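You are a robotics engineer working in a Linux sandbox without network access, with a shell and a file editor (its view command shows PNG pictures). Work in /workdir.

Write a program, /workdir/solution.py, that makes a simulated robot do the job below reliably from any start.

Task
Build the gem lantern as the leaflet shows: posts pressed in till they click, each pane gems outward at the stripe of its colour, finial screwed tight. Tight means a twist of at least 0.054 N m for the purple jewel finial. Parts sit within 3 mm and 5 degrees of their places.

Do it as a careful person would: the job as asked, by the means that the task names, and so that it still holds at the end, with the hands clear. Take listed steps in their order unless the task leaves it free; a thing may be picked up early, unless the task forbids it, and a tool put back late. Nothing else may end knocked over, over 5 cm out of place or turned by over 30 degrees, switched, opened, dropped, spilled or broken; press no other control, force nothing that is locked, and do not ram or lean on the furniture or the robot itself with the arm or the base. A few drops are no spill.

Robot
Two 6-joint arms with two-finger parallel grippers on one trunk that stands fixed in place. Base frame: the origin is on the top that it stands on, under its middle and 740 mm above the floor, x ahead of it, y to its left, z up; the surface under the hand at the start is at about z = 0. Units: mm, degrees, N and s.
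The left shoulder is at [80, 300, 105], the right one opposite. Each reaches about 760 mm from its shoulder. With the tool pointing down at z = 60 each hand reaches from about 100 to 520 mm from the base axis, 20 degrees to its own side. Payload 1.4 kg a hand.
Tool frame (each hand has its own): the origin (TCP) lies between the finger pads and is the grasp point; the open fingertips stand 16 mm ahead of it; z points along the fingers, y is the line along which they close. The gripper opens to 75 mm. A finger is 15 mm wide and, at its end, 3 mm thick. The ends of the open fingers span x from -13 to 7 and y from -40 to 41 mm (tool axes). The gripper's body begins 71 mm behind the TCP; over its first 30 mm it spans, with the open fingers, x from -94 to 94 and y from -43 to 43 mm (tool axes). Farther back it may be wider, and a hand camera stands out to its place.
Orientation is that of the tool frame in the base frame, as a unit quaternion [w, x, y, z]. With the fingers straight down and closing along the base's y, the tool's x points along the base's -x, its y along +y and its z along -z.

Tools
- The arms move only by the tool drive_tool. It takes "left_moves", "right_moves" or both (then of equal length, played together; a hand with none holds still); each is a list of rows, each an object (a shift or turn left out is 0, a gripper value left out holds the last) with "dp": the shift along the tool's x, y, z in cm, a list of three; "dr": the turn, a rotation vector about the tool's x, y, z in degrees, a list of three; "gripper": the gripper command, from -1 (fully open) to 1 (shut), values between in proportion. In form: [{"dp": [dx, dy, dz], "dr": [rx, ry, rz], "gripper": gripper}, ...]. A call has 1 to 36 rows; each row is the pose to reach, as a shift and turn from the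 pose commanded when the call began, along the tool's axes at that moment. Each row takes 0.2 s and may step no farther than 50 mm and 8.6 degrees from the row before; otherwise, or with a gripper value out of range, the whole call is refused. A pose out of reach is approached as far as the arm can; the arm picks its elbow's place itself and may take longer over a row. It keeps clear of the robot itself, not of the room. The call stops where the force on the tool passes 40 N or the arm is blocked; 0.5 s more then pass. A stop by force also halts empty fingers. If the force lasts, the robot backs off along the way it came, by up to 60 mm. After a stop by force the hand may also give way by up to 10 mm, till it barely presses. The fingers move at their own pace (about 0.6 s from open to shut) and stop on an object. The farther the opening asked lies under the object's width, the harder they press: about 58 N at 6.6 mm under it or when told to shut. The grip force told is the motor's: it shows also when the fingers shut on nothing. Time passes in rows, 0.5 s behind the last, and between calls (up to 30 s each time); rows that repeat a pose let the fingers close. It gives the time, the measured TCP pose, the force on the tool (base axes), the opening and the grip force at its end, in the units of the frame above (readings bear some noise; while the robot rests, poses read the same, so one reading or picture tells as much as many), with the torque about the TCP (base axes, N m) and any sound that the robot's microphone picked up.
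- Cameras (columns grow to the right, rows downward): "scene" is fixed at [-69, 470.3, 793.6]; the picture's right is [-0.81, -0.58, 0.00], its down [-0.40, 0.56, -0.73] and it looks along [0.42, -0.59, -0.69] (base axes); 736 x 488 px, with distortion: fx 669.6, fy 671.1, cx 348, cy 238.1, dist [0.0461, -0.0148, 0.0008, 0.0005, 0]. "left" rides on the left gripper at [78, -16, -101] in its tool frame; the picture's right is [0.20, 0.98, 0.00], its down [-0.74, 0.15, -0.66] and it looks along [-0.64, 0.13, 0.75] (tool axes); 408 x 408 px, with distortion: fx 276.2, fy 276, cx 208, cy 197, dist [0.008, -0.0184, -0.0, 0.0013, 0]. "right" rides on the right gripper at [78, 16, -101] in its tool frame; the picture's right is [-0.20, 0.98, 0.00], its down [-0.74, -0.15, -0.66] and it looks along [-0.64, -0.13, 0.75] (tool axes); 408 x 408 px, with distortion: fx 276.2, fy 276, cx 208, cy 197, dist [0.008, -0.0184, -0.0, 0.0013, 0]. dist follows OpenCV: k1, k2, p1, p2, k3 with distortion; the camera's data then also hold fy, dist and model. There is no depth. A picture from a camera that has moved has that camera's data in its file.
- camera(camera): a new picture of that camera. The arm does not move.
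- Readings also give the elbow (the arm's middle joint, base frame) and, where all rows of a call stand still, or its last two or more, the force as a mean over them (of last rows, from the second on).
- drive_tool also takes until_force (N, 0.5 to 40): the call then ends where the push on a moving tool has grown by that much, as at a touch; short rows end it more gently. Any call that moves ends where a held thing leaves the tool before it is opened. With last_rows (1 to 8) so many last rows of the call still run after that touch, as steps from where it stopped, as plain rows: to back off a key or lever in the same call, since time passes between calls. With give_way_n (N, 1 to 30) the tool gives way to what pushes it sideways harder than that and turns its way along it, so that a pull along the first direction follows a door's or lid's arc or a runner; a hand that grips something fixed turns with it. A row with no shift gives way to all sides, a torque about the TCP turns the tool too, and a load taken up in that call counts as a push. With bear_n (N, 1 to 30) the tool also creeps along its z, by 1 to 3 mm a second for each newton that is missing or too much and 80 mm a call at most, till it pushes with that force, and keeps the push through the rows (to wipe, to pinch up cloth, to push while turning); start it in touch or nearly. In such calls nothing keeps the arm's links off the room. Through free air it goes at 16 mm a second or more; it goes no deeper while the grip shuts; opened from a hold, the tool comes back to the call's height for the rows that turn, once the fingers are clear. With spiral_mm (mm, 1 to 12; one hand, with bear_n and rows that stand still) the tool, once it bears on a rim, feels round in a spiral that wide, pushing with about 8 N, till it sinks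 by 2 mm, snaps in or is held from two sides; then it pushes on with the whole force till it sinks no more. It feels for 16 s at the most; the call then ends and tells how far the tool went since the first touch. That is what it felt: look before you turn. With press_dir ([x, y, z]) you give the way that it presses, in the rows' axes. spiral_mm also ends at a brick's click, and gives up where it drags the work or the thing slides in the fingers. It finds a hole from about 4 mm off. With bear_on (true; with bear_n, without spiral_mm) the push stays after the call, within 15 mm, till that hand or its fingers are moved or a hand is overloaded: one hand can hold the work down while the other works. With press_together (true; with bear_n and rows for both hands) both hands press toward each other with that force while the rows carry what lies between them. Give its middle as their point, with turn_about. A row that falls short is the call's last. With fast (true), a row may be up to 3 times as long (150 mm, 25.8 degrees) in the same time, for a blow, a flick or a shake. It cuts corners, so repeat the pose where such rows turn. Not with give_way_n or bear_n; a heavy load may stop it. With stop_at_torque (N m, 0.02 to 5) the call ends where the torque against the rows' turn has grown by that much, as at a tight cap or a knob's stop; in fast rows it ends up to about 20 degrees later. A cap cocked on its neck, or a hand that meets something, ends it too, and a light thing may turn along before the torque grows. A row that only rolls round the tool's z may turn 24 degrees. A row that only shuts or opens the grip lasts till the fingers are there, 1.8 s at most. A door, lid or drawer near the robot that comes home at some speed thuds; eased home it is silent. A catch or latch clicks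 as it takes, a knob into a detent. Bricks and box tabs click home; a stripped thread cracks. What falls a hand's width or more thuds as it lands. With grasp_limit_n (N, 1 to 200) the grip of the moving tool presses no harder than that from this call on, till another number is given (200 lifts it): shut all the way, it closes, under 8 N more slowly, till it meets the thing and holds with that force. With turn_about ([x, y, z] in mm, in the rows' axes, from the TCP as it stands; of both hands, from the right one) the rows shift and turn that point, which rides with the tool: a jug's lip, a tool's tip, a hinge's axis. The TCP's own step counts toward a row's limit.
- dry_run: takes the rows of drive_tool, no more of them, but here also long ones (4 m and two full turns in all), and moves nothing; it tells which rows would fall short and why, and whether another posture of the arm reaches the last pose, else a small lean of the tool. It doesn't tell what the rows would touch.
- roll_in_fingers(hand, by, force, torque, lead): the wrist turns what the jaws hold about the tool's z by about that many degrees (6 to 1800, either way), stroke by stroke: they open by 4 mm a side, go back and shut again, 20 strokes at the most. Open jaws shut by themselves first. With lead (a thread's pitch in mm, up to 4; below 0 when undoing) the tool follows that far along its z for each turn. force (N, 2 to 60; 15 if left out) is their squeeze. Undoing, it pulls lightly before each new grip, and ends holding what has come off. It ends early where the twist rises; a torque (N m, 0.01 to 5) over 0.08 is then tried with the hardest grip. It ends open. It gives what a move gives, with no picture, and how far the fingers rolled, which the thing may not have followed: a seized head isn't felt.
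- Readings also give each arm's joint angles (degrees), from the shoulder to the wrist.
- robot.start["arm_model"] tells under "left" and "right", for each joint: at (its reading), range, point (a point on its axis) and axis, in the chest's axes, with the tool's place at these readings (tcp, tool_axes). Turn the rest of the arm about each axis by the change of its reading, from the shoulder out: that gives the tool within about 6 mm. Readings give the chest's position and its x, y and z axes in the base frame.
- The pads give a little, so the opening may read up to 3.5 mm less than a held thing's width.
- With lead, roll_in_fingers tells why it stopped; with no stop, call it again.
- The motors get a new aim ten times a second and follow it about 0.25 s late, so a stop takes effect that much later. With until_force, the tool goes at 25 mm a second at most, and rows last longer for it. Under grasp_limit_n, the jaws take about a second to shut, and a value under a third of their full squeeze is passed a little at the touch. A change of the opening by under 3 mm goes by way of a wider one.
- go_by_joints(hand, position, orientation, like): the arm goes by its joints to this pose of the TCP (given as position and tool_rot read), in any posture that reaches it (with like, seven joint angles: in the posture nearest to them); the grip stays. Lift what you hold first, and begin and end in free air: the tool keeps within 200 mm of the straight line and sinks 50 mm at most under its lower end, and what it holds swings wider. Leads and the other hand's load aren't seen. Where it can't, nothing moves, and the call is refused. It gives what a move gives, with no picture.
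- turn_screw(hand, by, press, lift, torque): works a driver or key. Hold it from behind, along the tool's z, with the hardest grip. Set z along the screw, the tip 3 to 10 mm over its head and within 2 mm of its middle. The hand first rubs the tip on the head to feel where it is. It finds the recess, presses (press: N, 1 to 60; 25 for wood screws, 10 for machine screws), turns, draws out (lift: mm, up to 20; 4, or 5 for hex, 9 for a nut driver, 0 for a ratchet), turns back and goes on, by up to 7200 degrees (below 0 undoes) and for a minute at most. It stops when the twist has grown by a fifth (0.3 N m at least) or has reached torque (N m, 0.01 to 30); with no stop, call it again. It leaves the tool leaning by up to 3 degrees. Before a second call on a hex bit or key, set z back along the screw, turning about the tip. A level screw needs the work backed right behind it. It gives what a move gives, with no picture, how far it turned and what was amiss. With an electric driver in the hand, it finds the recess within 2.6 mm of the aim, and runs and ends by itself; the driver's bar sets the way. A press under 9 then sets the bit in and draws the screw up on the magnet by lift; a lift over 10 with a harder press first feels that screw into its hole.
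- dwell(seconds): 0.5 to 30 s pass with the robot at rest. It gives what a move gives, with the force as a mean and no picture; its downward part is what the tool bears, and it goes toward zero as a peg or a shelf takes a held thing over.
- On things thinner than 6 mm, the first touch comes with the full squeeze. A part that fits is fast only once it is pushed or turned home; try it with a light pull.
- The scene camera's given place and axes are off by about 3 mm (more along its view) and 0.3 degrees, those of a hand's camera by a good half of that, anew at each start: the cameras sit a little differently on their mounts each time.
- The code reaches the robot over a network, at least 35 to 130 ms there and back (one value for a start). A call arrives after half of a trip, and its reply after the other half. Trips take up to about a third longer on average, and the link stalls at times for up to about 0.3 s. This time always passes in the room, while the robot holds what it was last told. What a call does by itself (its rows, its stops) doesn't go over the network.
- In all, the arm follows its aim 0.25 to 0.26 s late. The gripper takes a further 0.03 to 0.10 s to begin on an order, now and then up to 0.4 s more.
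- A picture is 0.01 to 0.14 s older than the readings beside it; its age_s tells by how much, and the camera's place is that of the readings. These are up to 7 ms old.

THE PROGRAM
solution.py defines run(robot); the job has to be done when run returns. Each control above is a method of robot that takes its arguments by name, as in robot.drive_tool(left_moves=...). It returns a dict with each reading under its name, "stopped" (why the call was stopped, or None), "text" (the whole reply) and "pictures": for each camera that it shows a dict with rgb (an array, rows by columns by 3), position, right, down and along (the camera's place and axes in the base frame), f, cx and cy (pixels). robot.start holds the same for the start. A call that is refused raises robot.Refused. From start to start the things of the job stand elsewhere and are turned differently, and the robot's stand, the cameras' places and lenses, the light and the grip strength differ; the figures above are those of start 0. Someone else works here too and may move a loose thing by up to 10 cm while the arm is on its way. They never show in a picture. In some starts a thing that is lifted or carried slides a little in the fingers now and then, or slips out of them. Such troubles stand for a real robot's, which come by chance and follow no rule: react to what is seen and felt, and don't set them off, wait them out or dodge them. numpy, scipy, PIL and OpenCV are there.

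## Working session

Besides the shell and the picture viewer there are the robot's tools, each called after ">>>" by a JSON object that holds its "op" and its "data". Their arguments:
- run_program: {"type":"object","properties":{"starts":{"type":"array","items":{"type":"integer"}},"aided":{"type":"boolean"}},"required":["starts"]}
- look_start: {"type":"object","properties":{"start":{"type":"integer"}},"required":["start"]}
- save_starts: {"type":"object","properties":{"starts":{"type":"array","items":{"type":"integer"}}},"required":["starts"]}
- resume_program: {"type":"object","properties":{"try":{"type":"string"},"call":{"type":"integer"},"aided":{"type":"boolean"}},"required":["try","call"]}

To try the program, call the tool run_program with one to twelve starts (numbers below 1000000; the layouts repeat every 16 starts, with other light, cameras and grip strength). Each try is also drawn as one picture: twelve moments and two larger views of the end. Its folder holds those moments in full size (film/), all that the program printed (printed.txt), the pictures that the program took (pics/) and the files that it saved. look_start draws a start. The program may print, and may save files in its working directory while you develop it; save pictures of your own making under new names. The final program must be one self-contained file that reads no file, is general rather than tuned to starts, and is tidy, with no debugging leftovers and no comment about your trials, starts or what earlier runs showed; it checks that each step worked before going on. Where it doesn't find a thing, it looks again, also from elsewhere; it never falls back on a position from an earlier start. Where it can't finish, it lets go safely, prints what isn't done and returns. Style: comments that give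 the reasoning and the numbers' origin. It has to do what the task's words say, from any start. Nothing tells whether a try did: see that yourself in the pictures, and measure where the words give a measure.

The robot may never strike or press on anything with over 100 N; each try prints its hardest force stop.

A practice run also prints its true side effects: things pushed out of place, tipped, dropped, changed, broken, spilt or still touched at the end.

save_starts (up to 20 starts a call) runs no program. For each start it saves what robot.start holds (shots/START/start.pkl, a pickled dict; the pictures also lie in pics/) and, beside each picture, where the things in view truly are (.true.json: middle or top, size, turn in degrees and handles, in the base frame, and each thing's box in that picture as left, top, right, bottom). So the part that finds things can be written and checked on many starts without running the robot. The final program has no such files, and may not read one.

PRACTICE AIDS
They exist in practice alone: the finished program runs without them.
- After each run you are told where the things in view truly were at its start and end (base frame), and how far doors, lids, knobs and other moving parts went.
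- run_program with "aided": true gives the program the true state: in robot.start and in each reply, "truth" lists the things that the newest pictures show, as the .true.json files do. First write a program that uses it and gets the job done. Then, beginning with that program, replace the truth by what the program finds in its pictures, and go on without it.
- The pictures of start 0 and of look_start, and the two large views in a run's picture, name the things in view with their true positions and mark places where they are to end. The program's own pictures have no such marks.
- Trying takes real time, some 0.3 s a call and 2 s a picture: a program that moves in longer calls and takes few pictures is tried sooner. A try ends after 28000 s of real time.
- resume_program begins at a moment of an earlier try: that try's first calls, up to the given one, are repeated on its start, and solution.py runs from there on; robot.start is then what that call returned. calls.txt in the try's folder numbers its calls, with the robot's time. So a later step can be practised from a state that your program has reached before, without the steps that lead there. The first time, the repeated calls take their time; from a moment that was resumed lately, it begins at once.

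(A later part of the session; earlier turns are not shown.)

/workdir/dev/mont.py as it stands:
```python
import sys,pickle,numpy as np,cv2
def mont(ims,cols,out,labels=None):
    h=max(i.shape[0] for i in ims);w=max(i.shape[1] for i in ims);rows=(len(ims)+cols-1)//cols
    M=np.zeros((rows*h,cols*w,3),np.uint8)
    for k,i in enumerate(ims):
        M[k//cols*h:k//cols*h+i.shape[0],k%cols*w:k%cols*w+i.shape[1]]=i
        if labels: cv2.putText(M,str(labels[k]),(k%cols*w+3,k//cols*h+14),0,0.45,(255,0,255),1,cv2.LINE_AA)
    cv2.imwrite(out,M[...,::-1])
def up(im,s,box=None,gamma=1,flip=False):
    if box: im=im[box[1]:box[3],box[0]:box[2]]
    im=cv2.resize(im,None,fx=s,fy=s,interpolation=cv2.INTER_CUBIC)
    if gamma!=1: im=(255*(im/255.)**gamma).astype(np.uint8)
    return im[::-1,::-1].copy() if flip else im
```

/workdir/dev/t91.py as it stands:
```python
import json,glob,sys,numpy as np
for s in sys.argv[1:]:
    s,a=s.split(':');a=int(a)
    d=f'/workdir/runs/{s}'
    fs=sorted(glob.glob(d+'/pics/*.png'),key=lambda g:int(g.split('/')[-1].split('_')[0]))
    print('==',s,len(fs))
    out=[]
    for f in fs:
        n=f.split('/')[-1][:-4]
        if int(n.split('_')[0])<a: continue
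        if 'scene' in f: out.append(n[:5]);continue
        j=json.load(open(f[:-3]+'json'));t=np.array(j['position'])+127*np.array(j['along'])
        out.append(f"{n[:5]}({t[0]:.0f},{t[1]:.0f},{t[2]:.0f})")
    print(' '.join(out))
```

View /workdir/tmp/a.png

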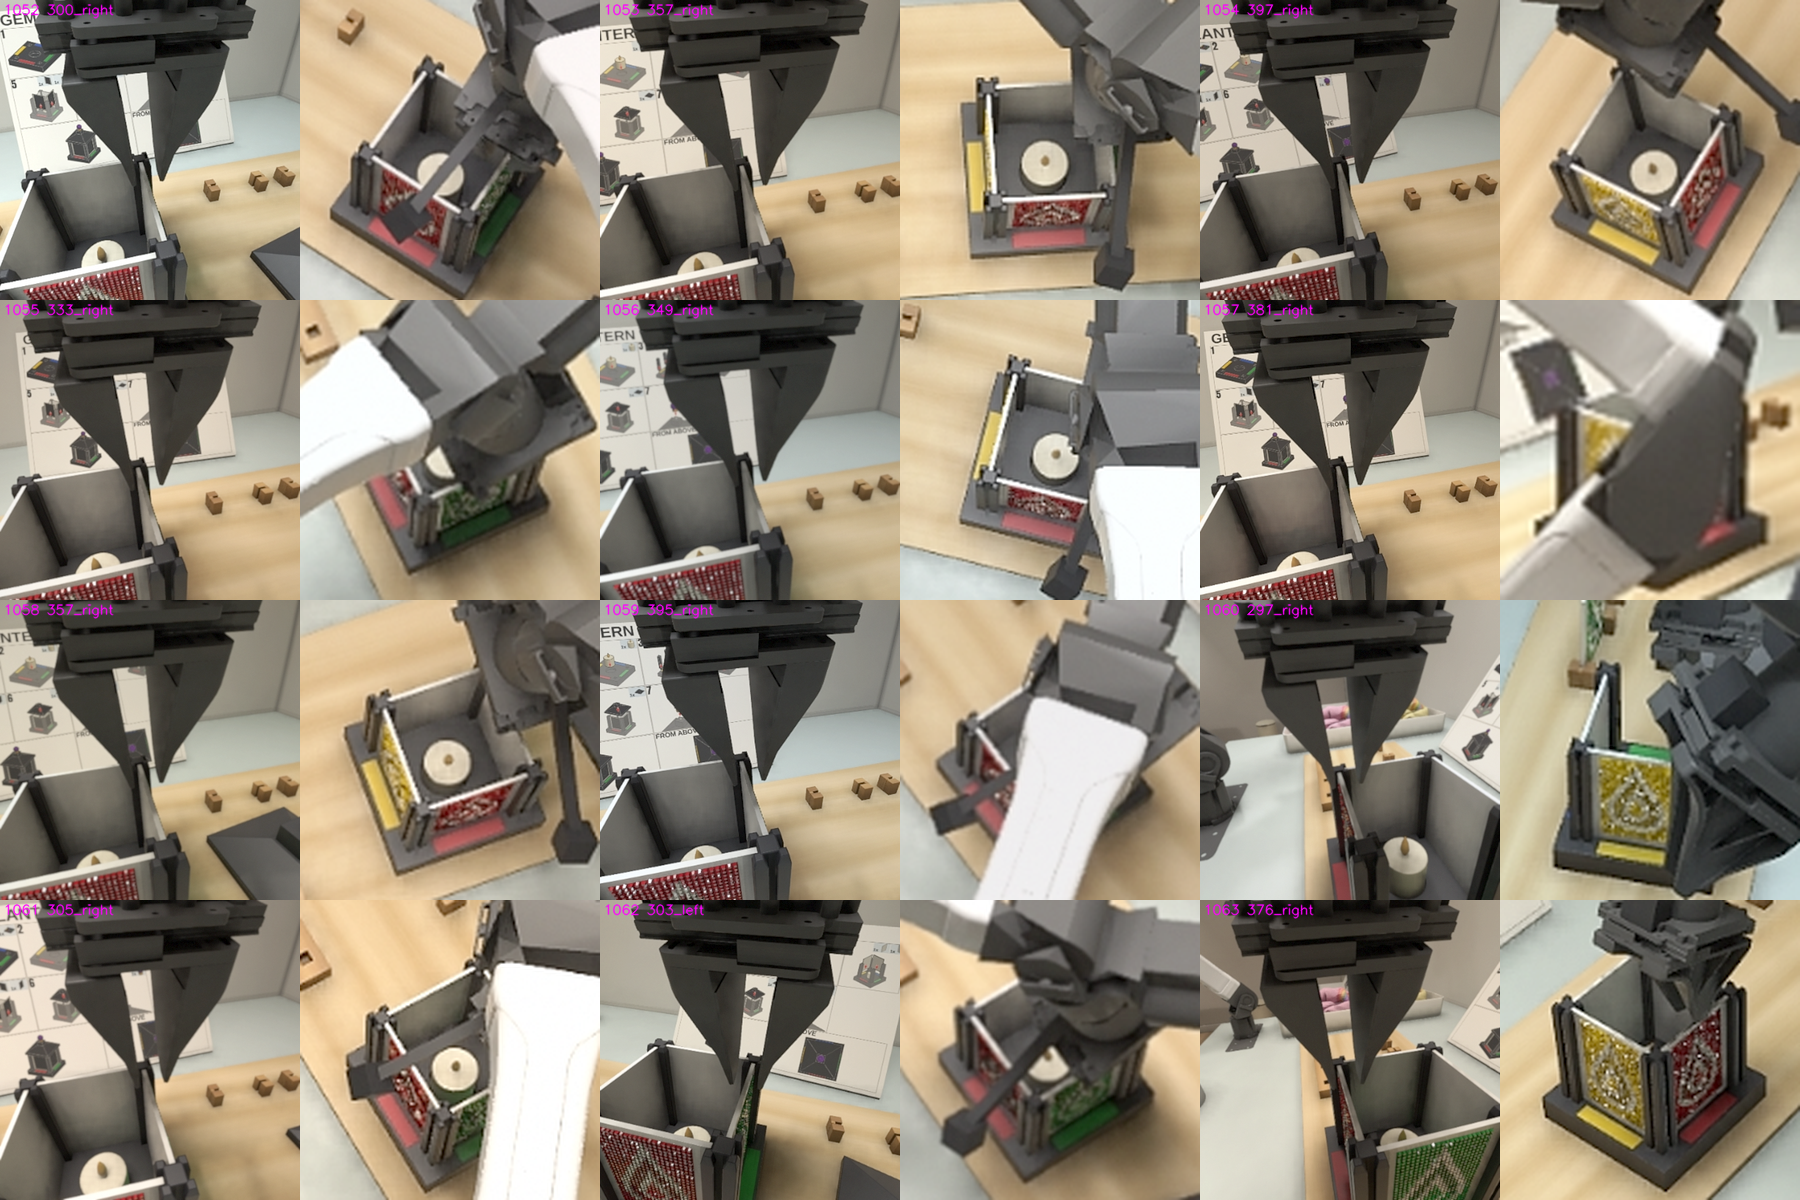

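View /workdir/runs/064_start1057/film.png

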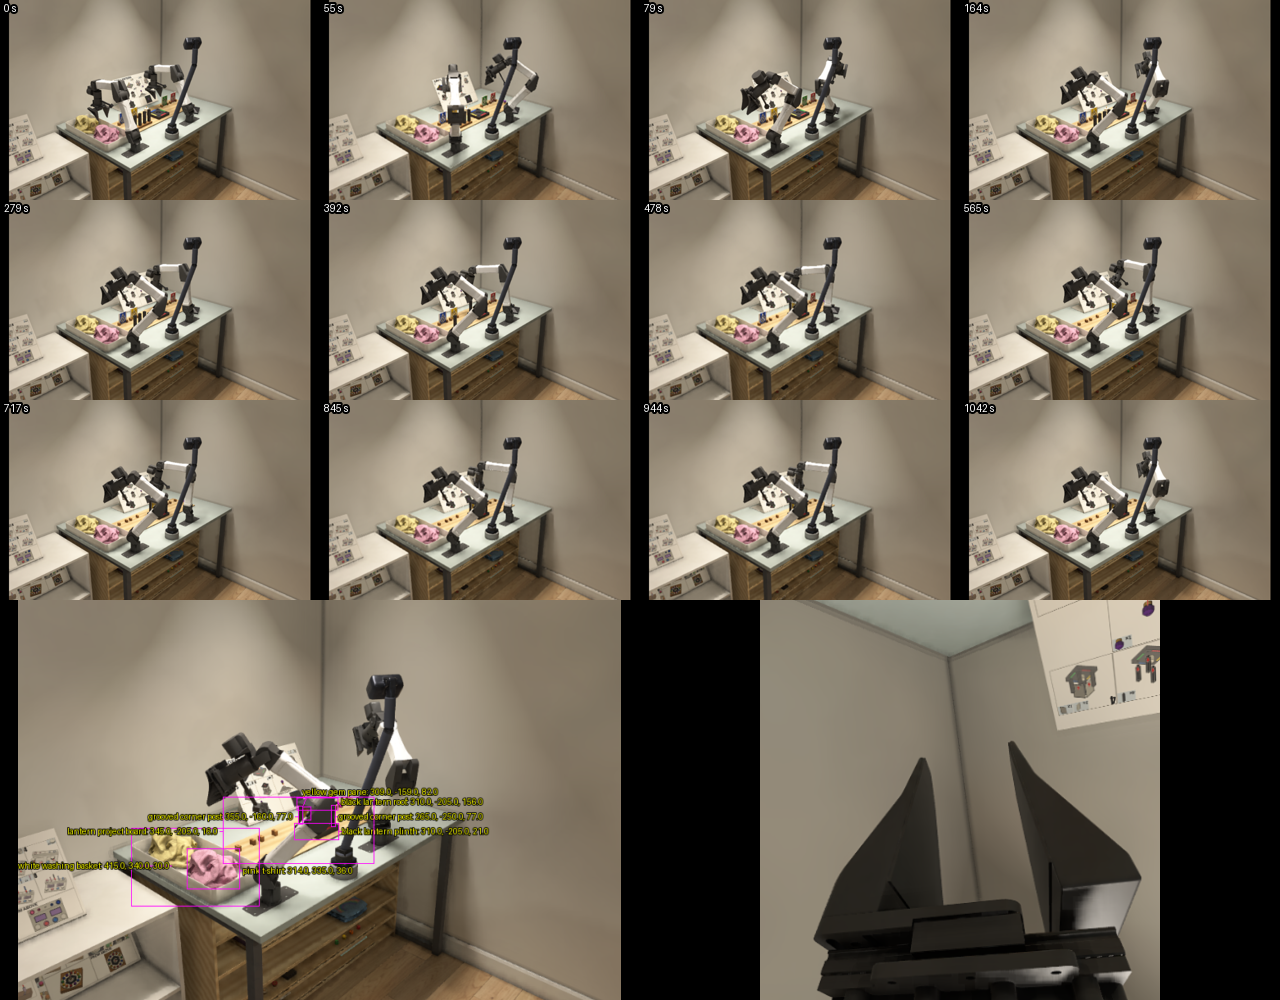

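```bash
cd /workdir/dev; python3 t91.py 064_start1060:297 | cut -c1-400; cat > t92.py <<'E'
import glob,sys,numpy as np
from PIL import Image
from mont import mont
def hand(s): return sorted([g for g in glob.glob(f'/workdir/runs/064_start{s}/pics/*.png') if 'scene' not in g],key=lambda g:int(g.split('/')[-1].split('_')[0]))
num=lambda g:int(g.split('/')[-1].split('_')[0])
fs=[g for g in hand(1054) if num(g) in(147,158,168,208)]+hand(1057)[-3:]+[g for g in hand(1060) if num(g)>297][:5]
mont([np.array(Image.open(f).convert('RGB').rotate(180).resize((340,340))) for f in fs],4,'/workdir/tmp/b.png',[f.split('start')[1][:4]+' '+f.split('/')[-1][:-4] for f in fs])
E
python3 t92.py
```

```text
== 064_start1060 119
297_r(271,89,166) 298_s 301_l(397,-96,154) 304_l(397,-99,119) 313_l(289,32,248) 314_s 320_l(291,32,223) 327_l(291,29,171) 328_s 330_l(276,-170,121) 333_l(275,-172,82) 338_l(308,79,216) 339_s 341_l(307,81,208) 350_l(308,79,227) 351_s 354_r(224,-269,72) 357_r(226,-268,42) 363_r(310,86,233) 364_s 366_r(316,86,236) 367_s 369_r(317,84,228) 374_r(308,87,219) 376_r(310,84,218) 380_r(303,76,249) 383_l(304
```

View /workdir/tmp/b.png

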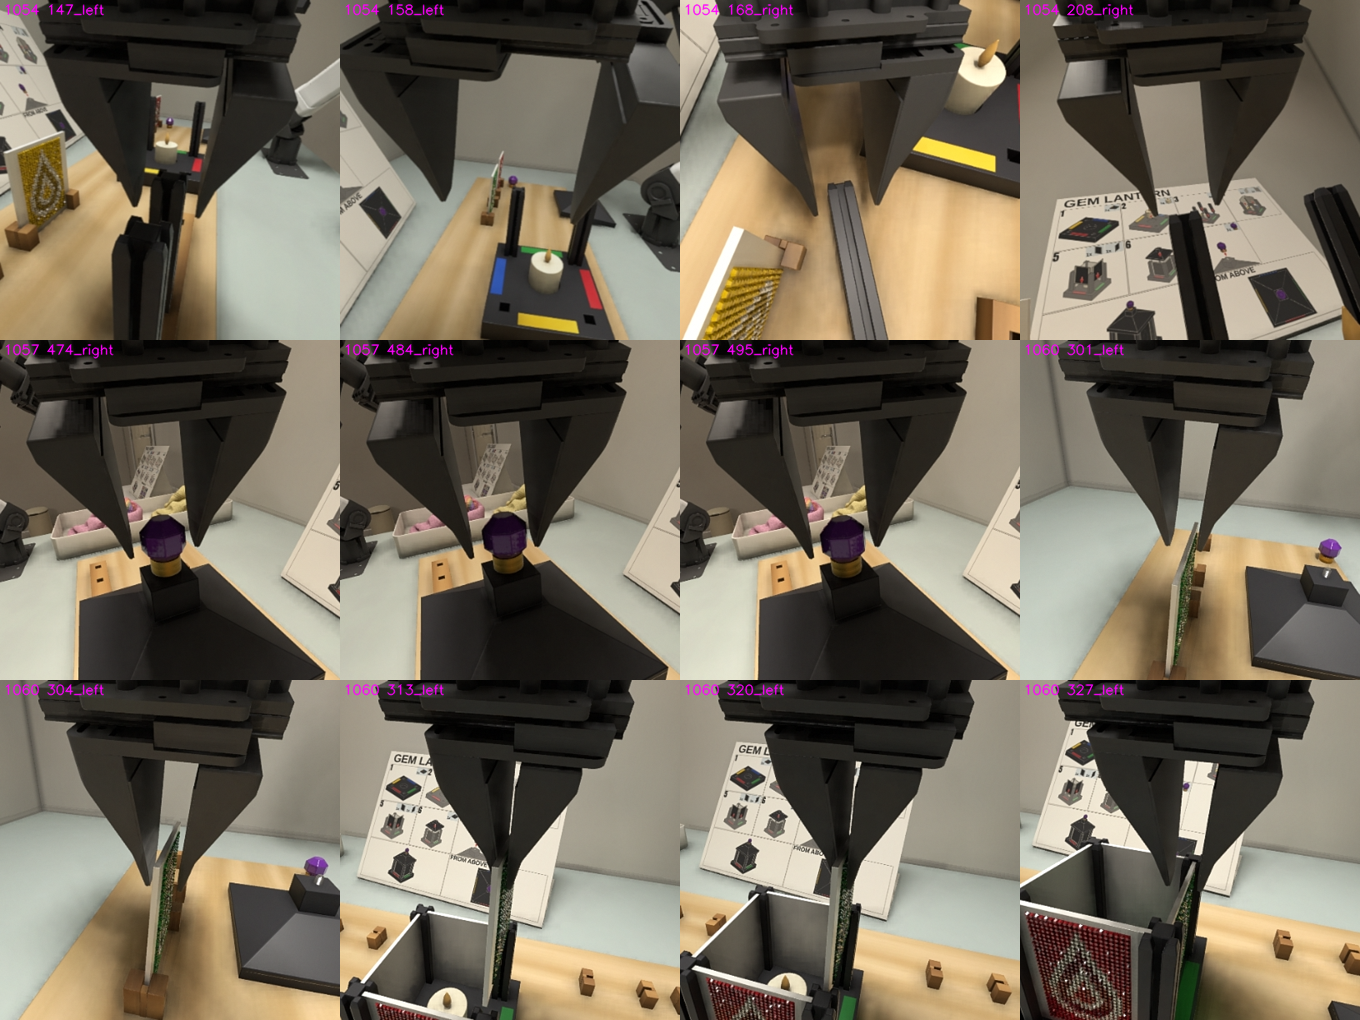

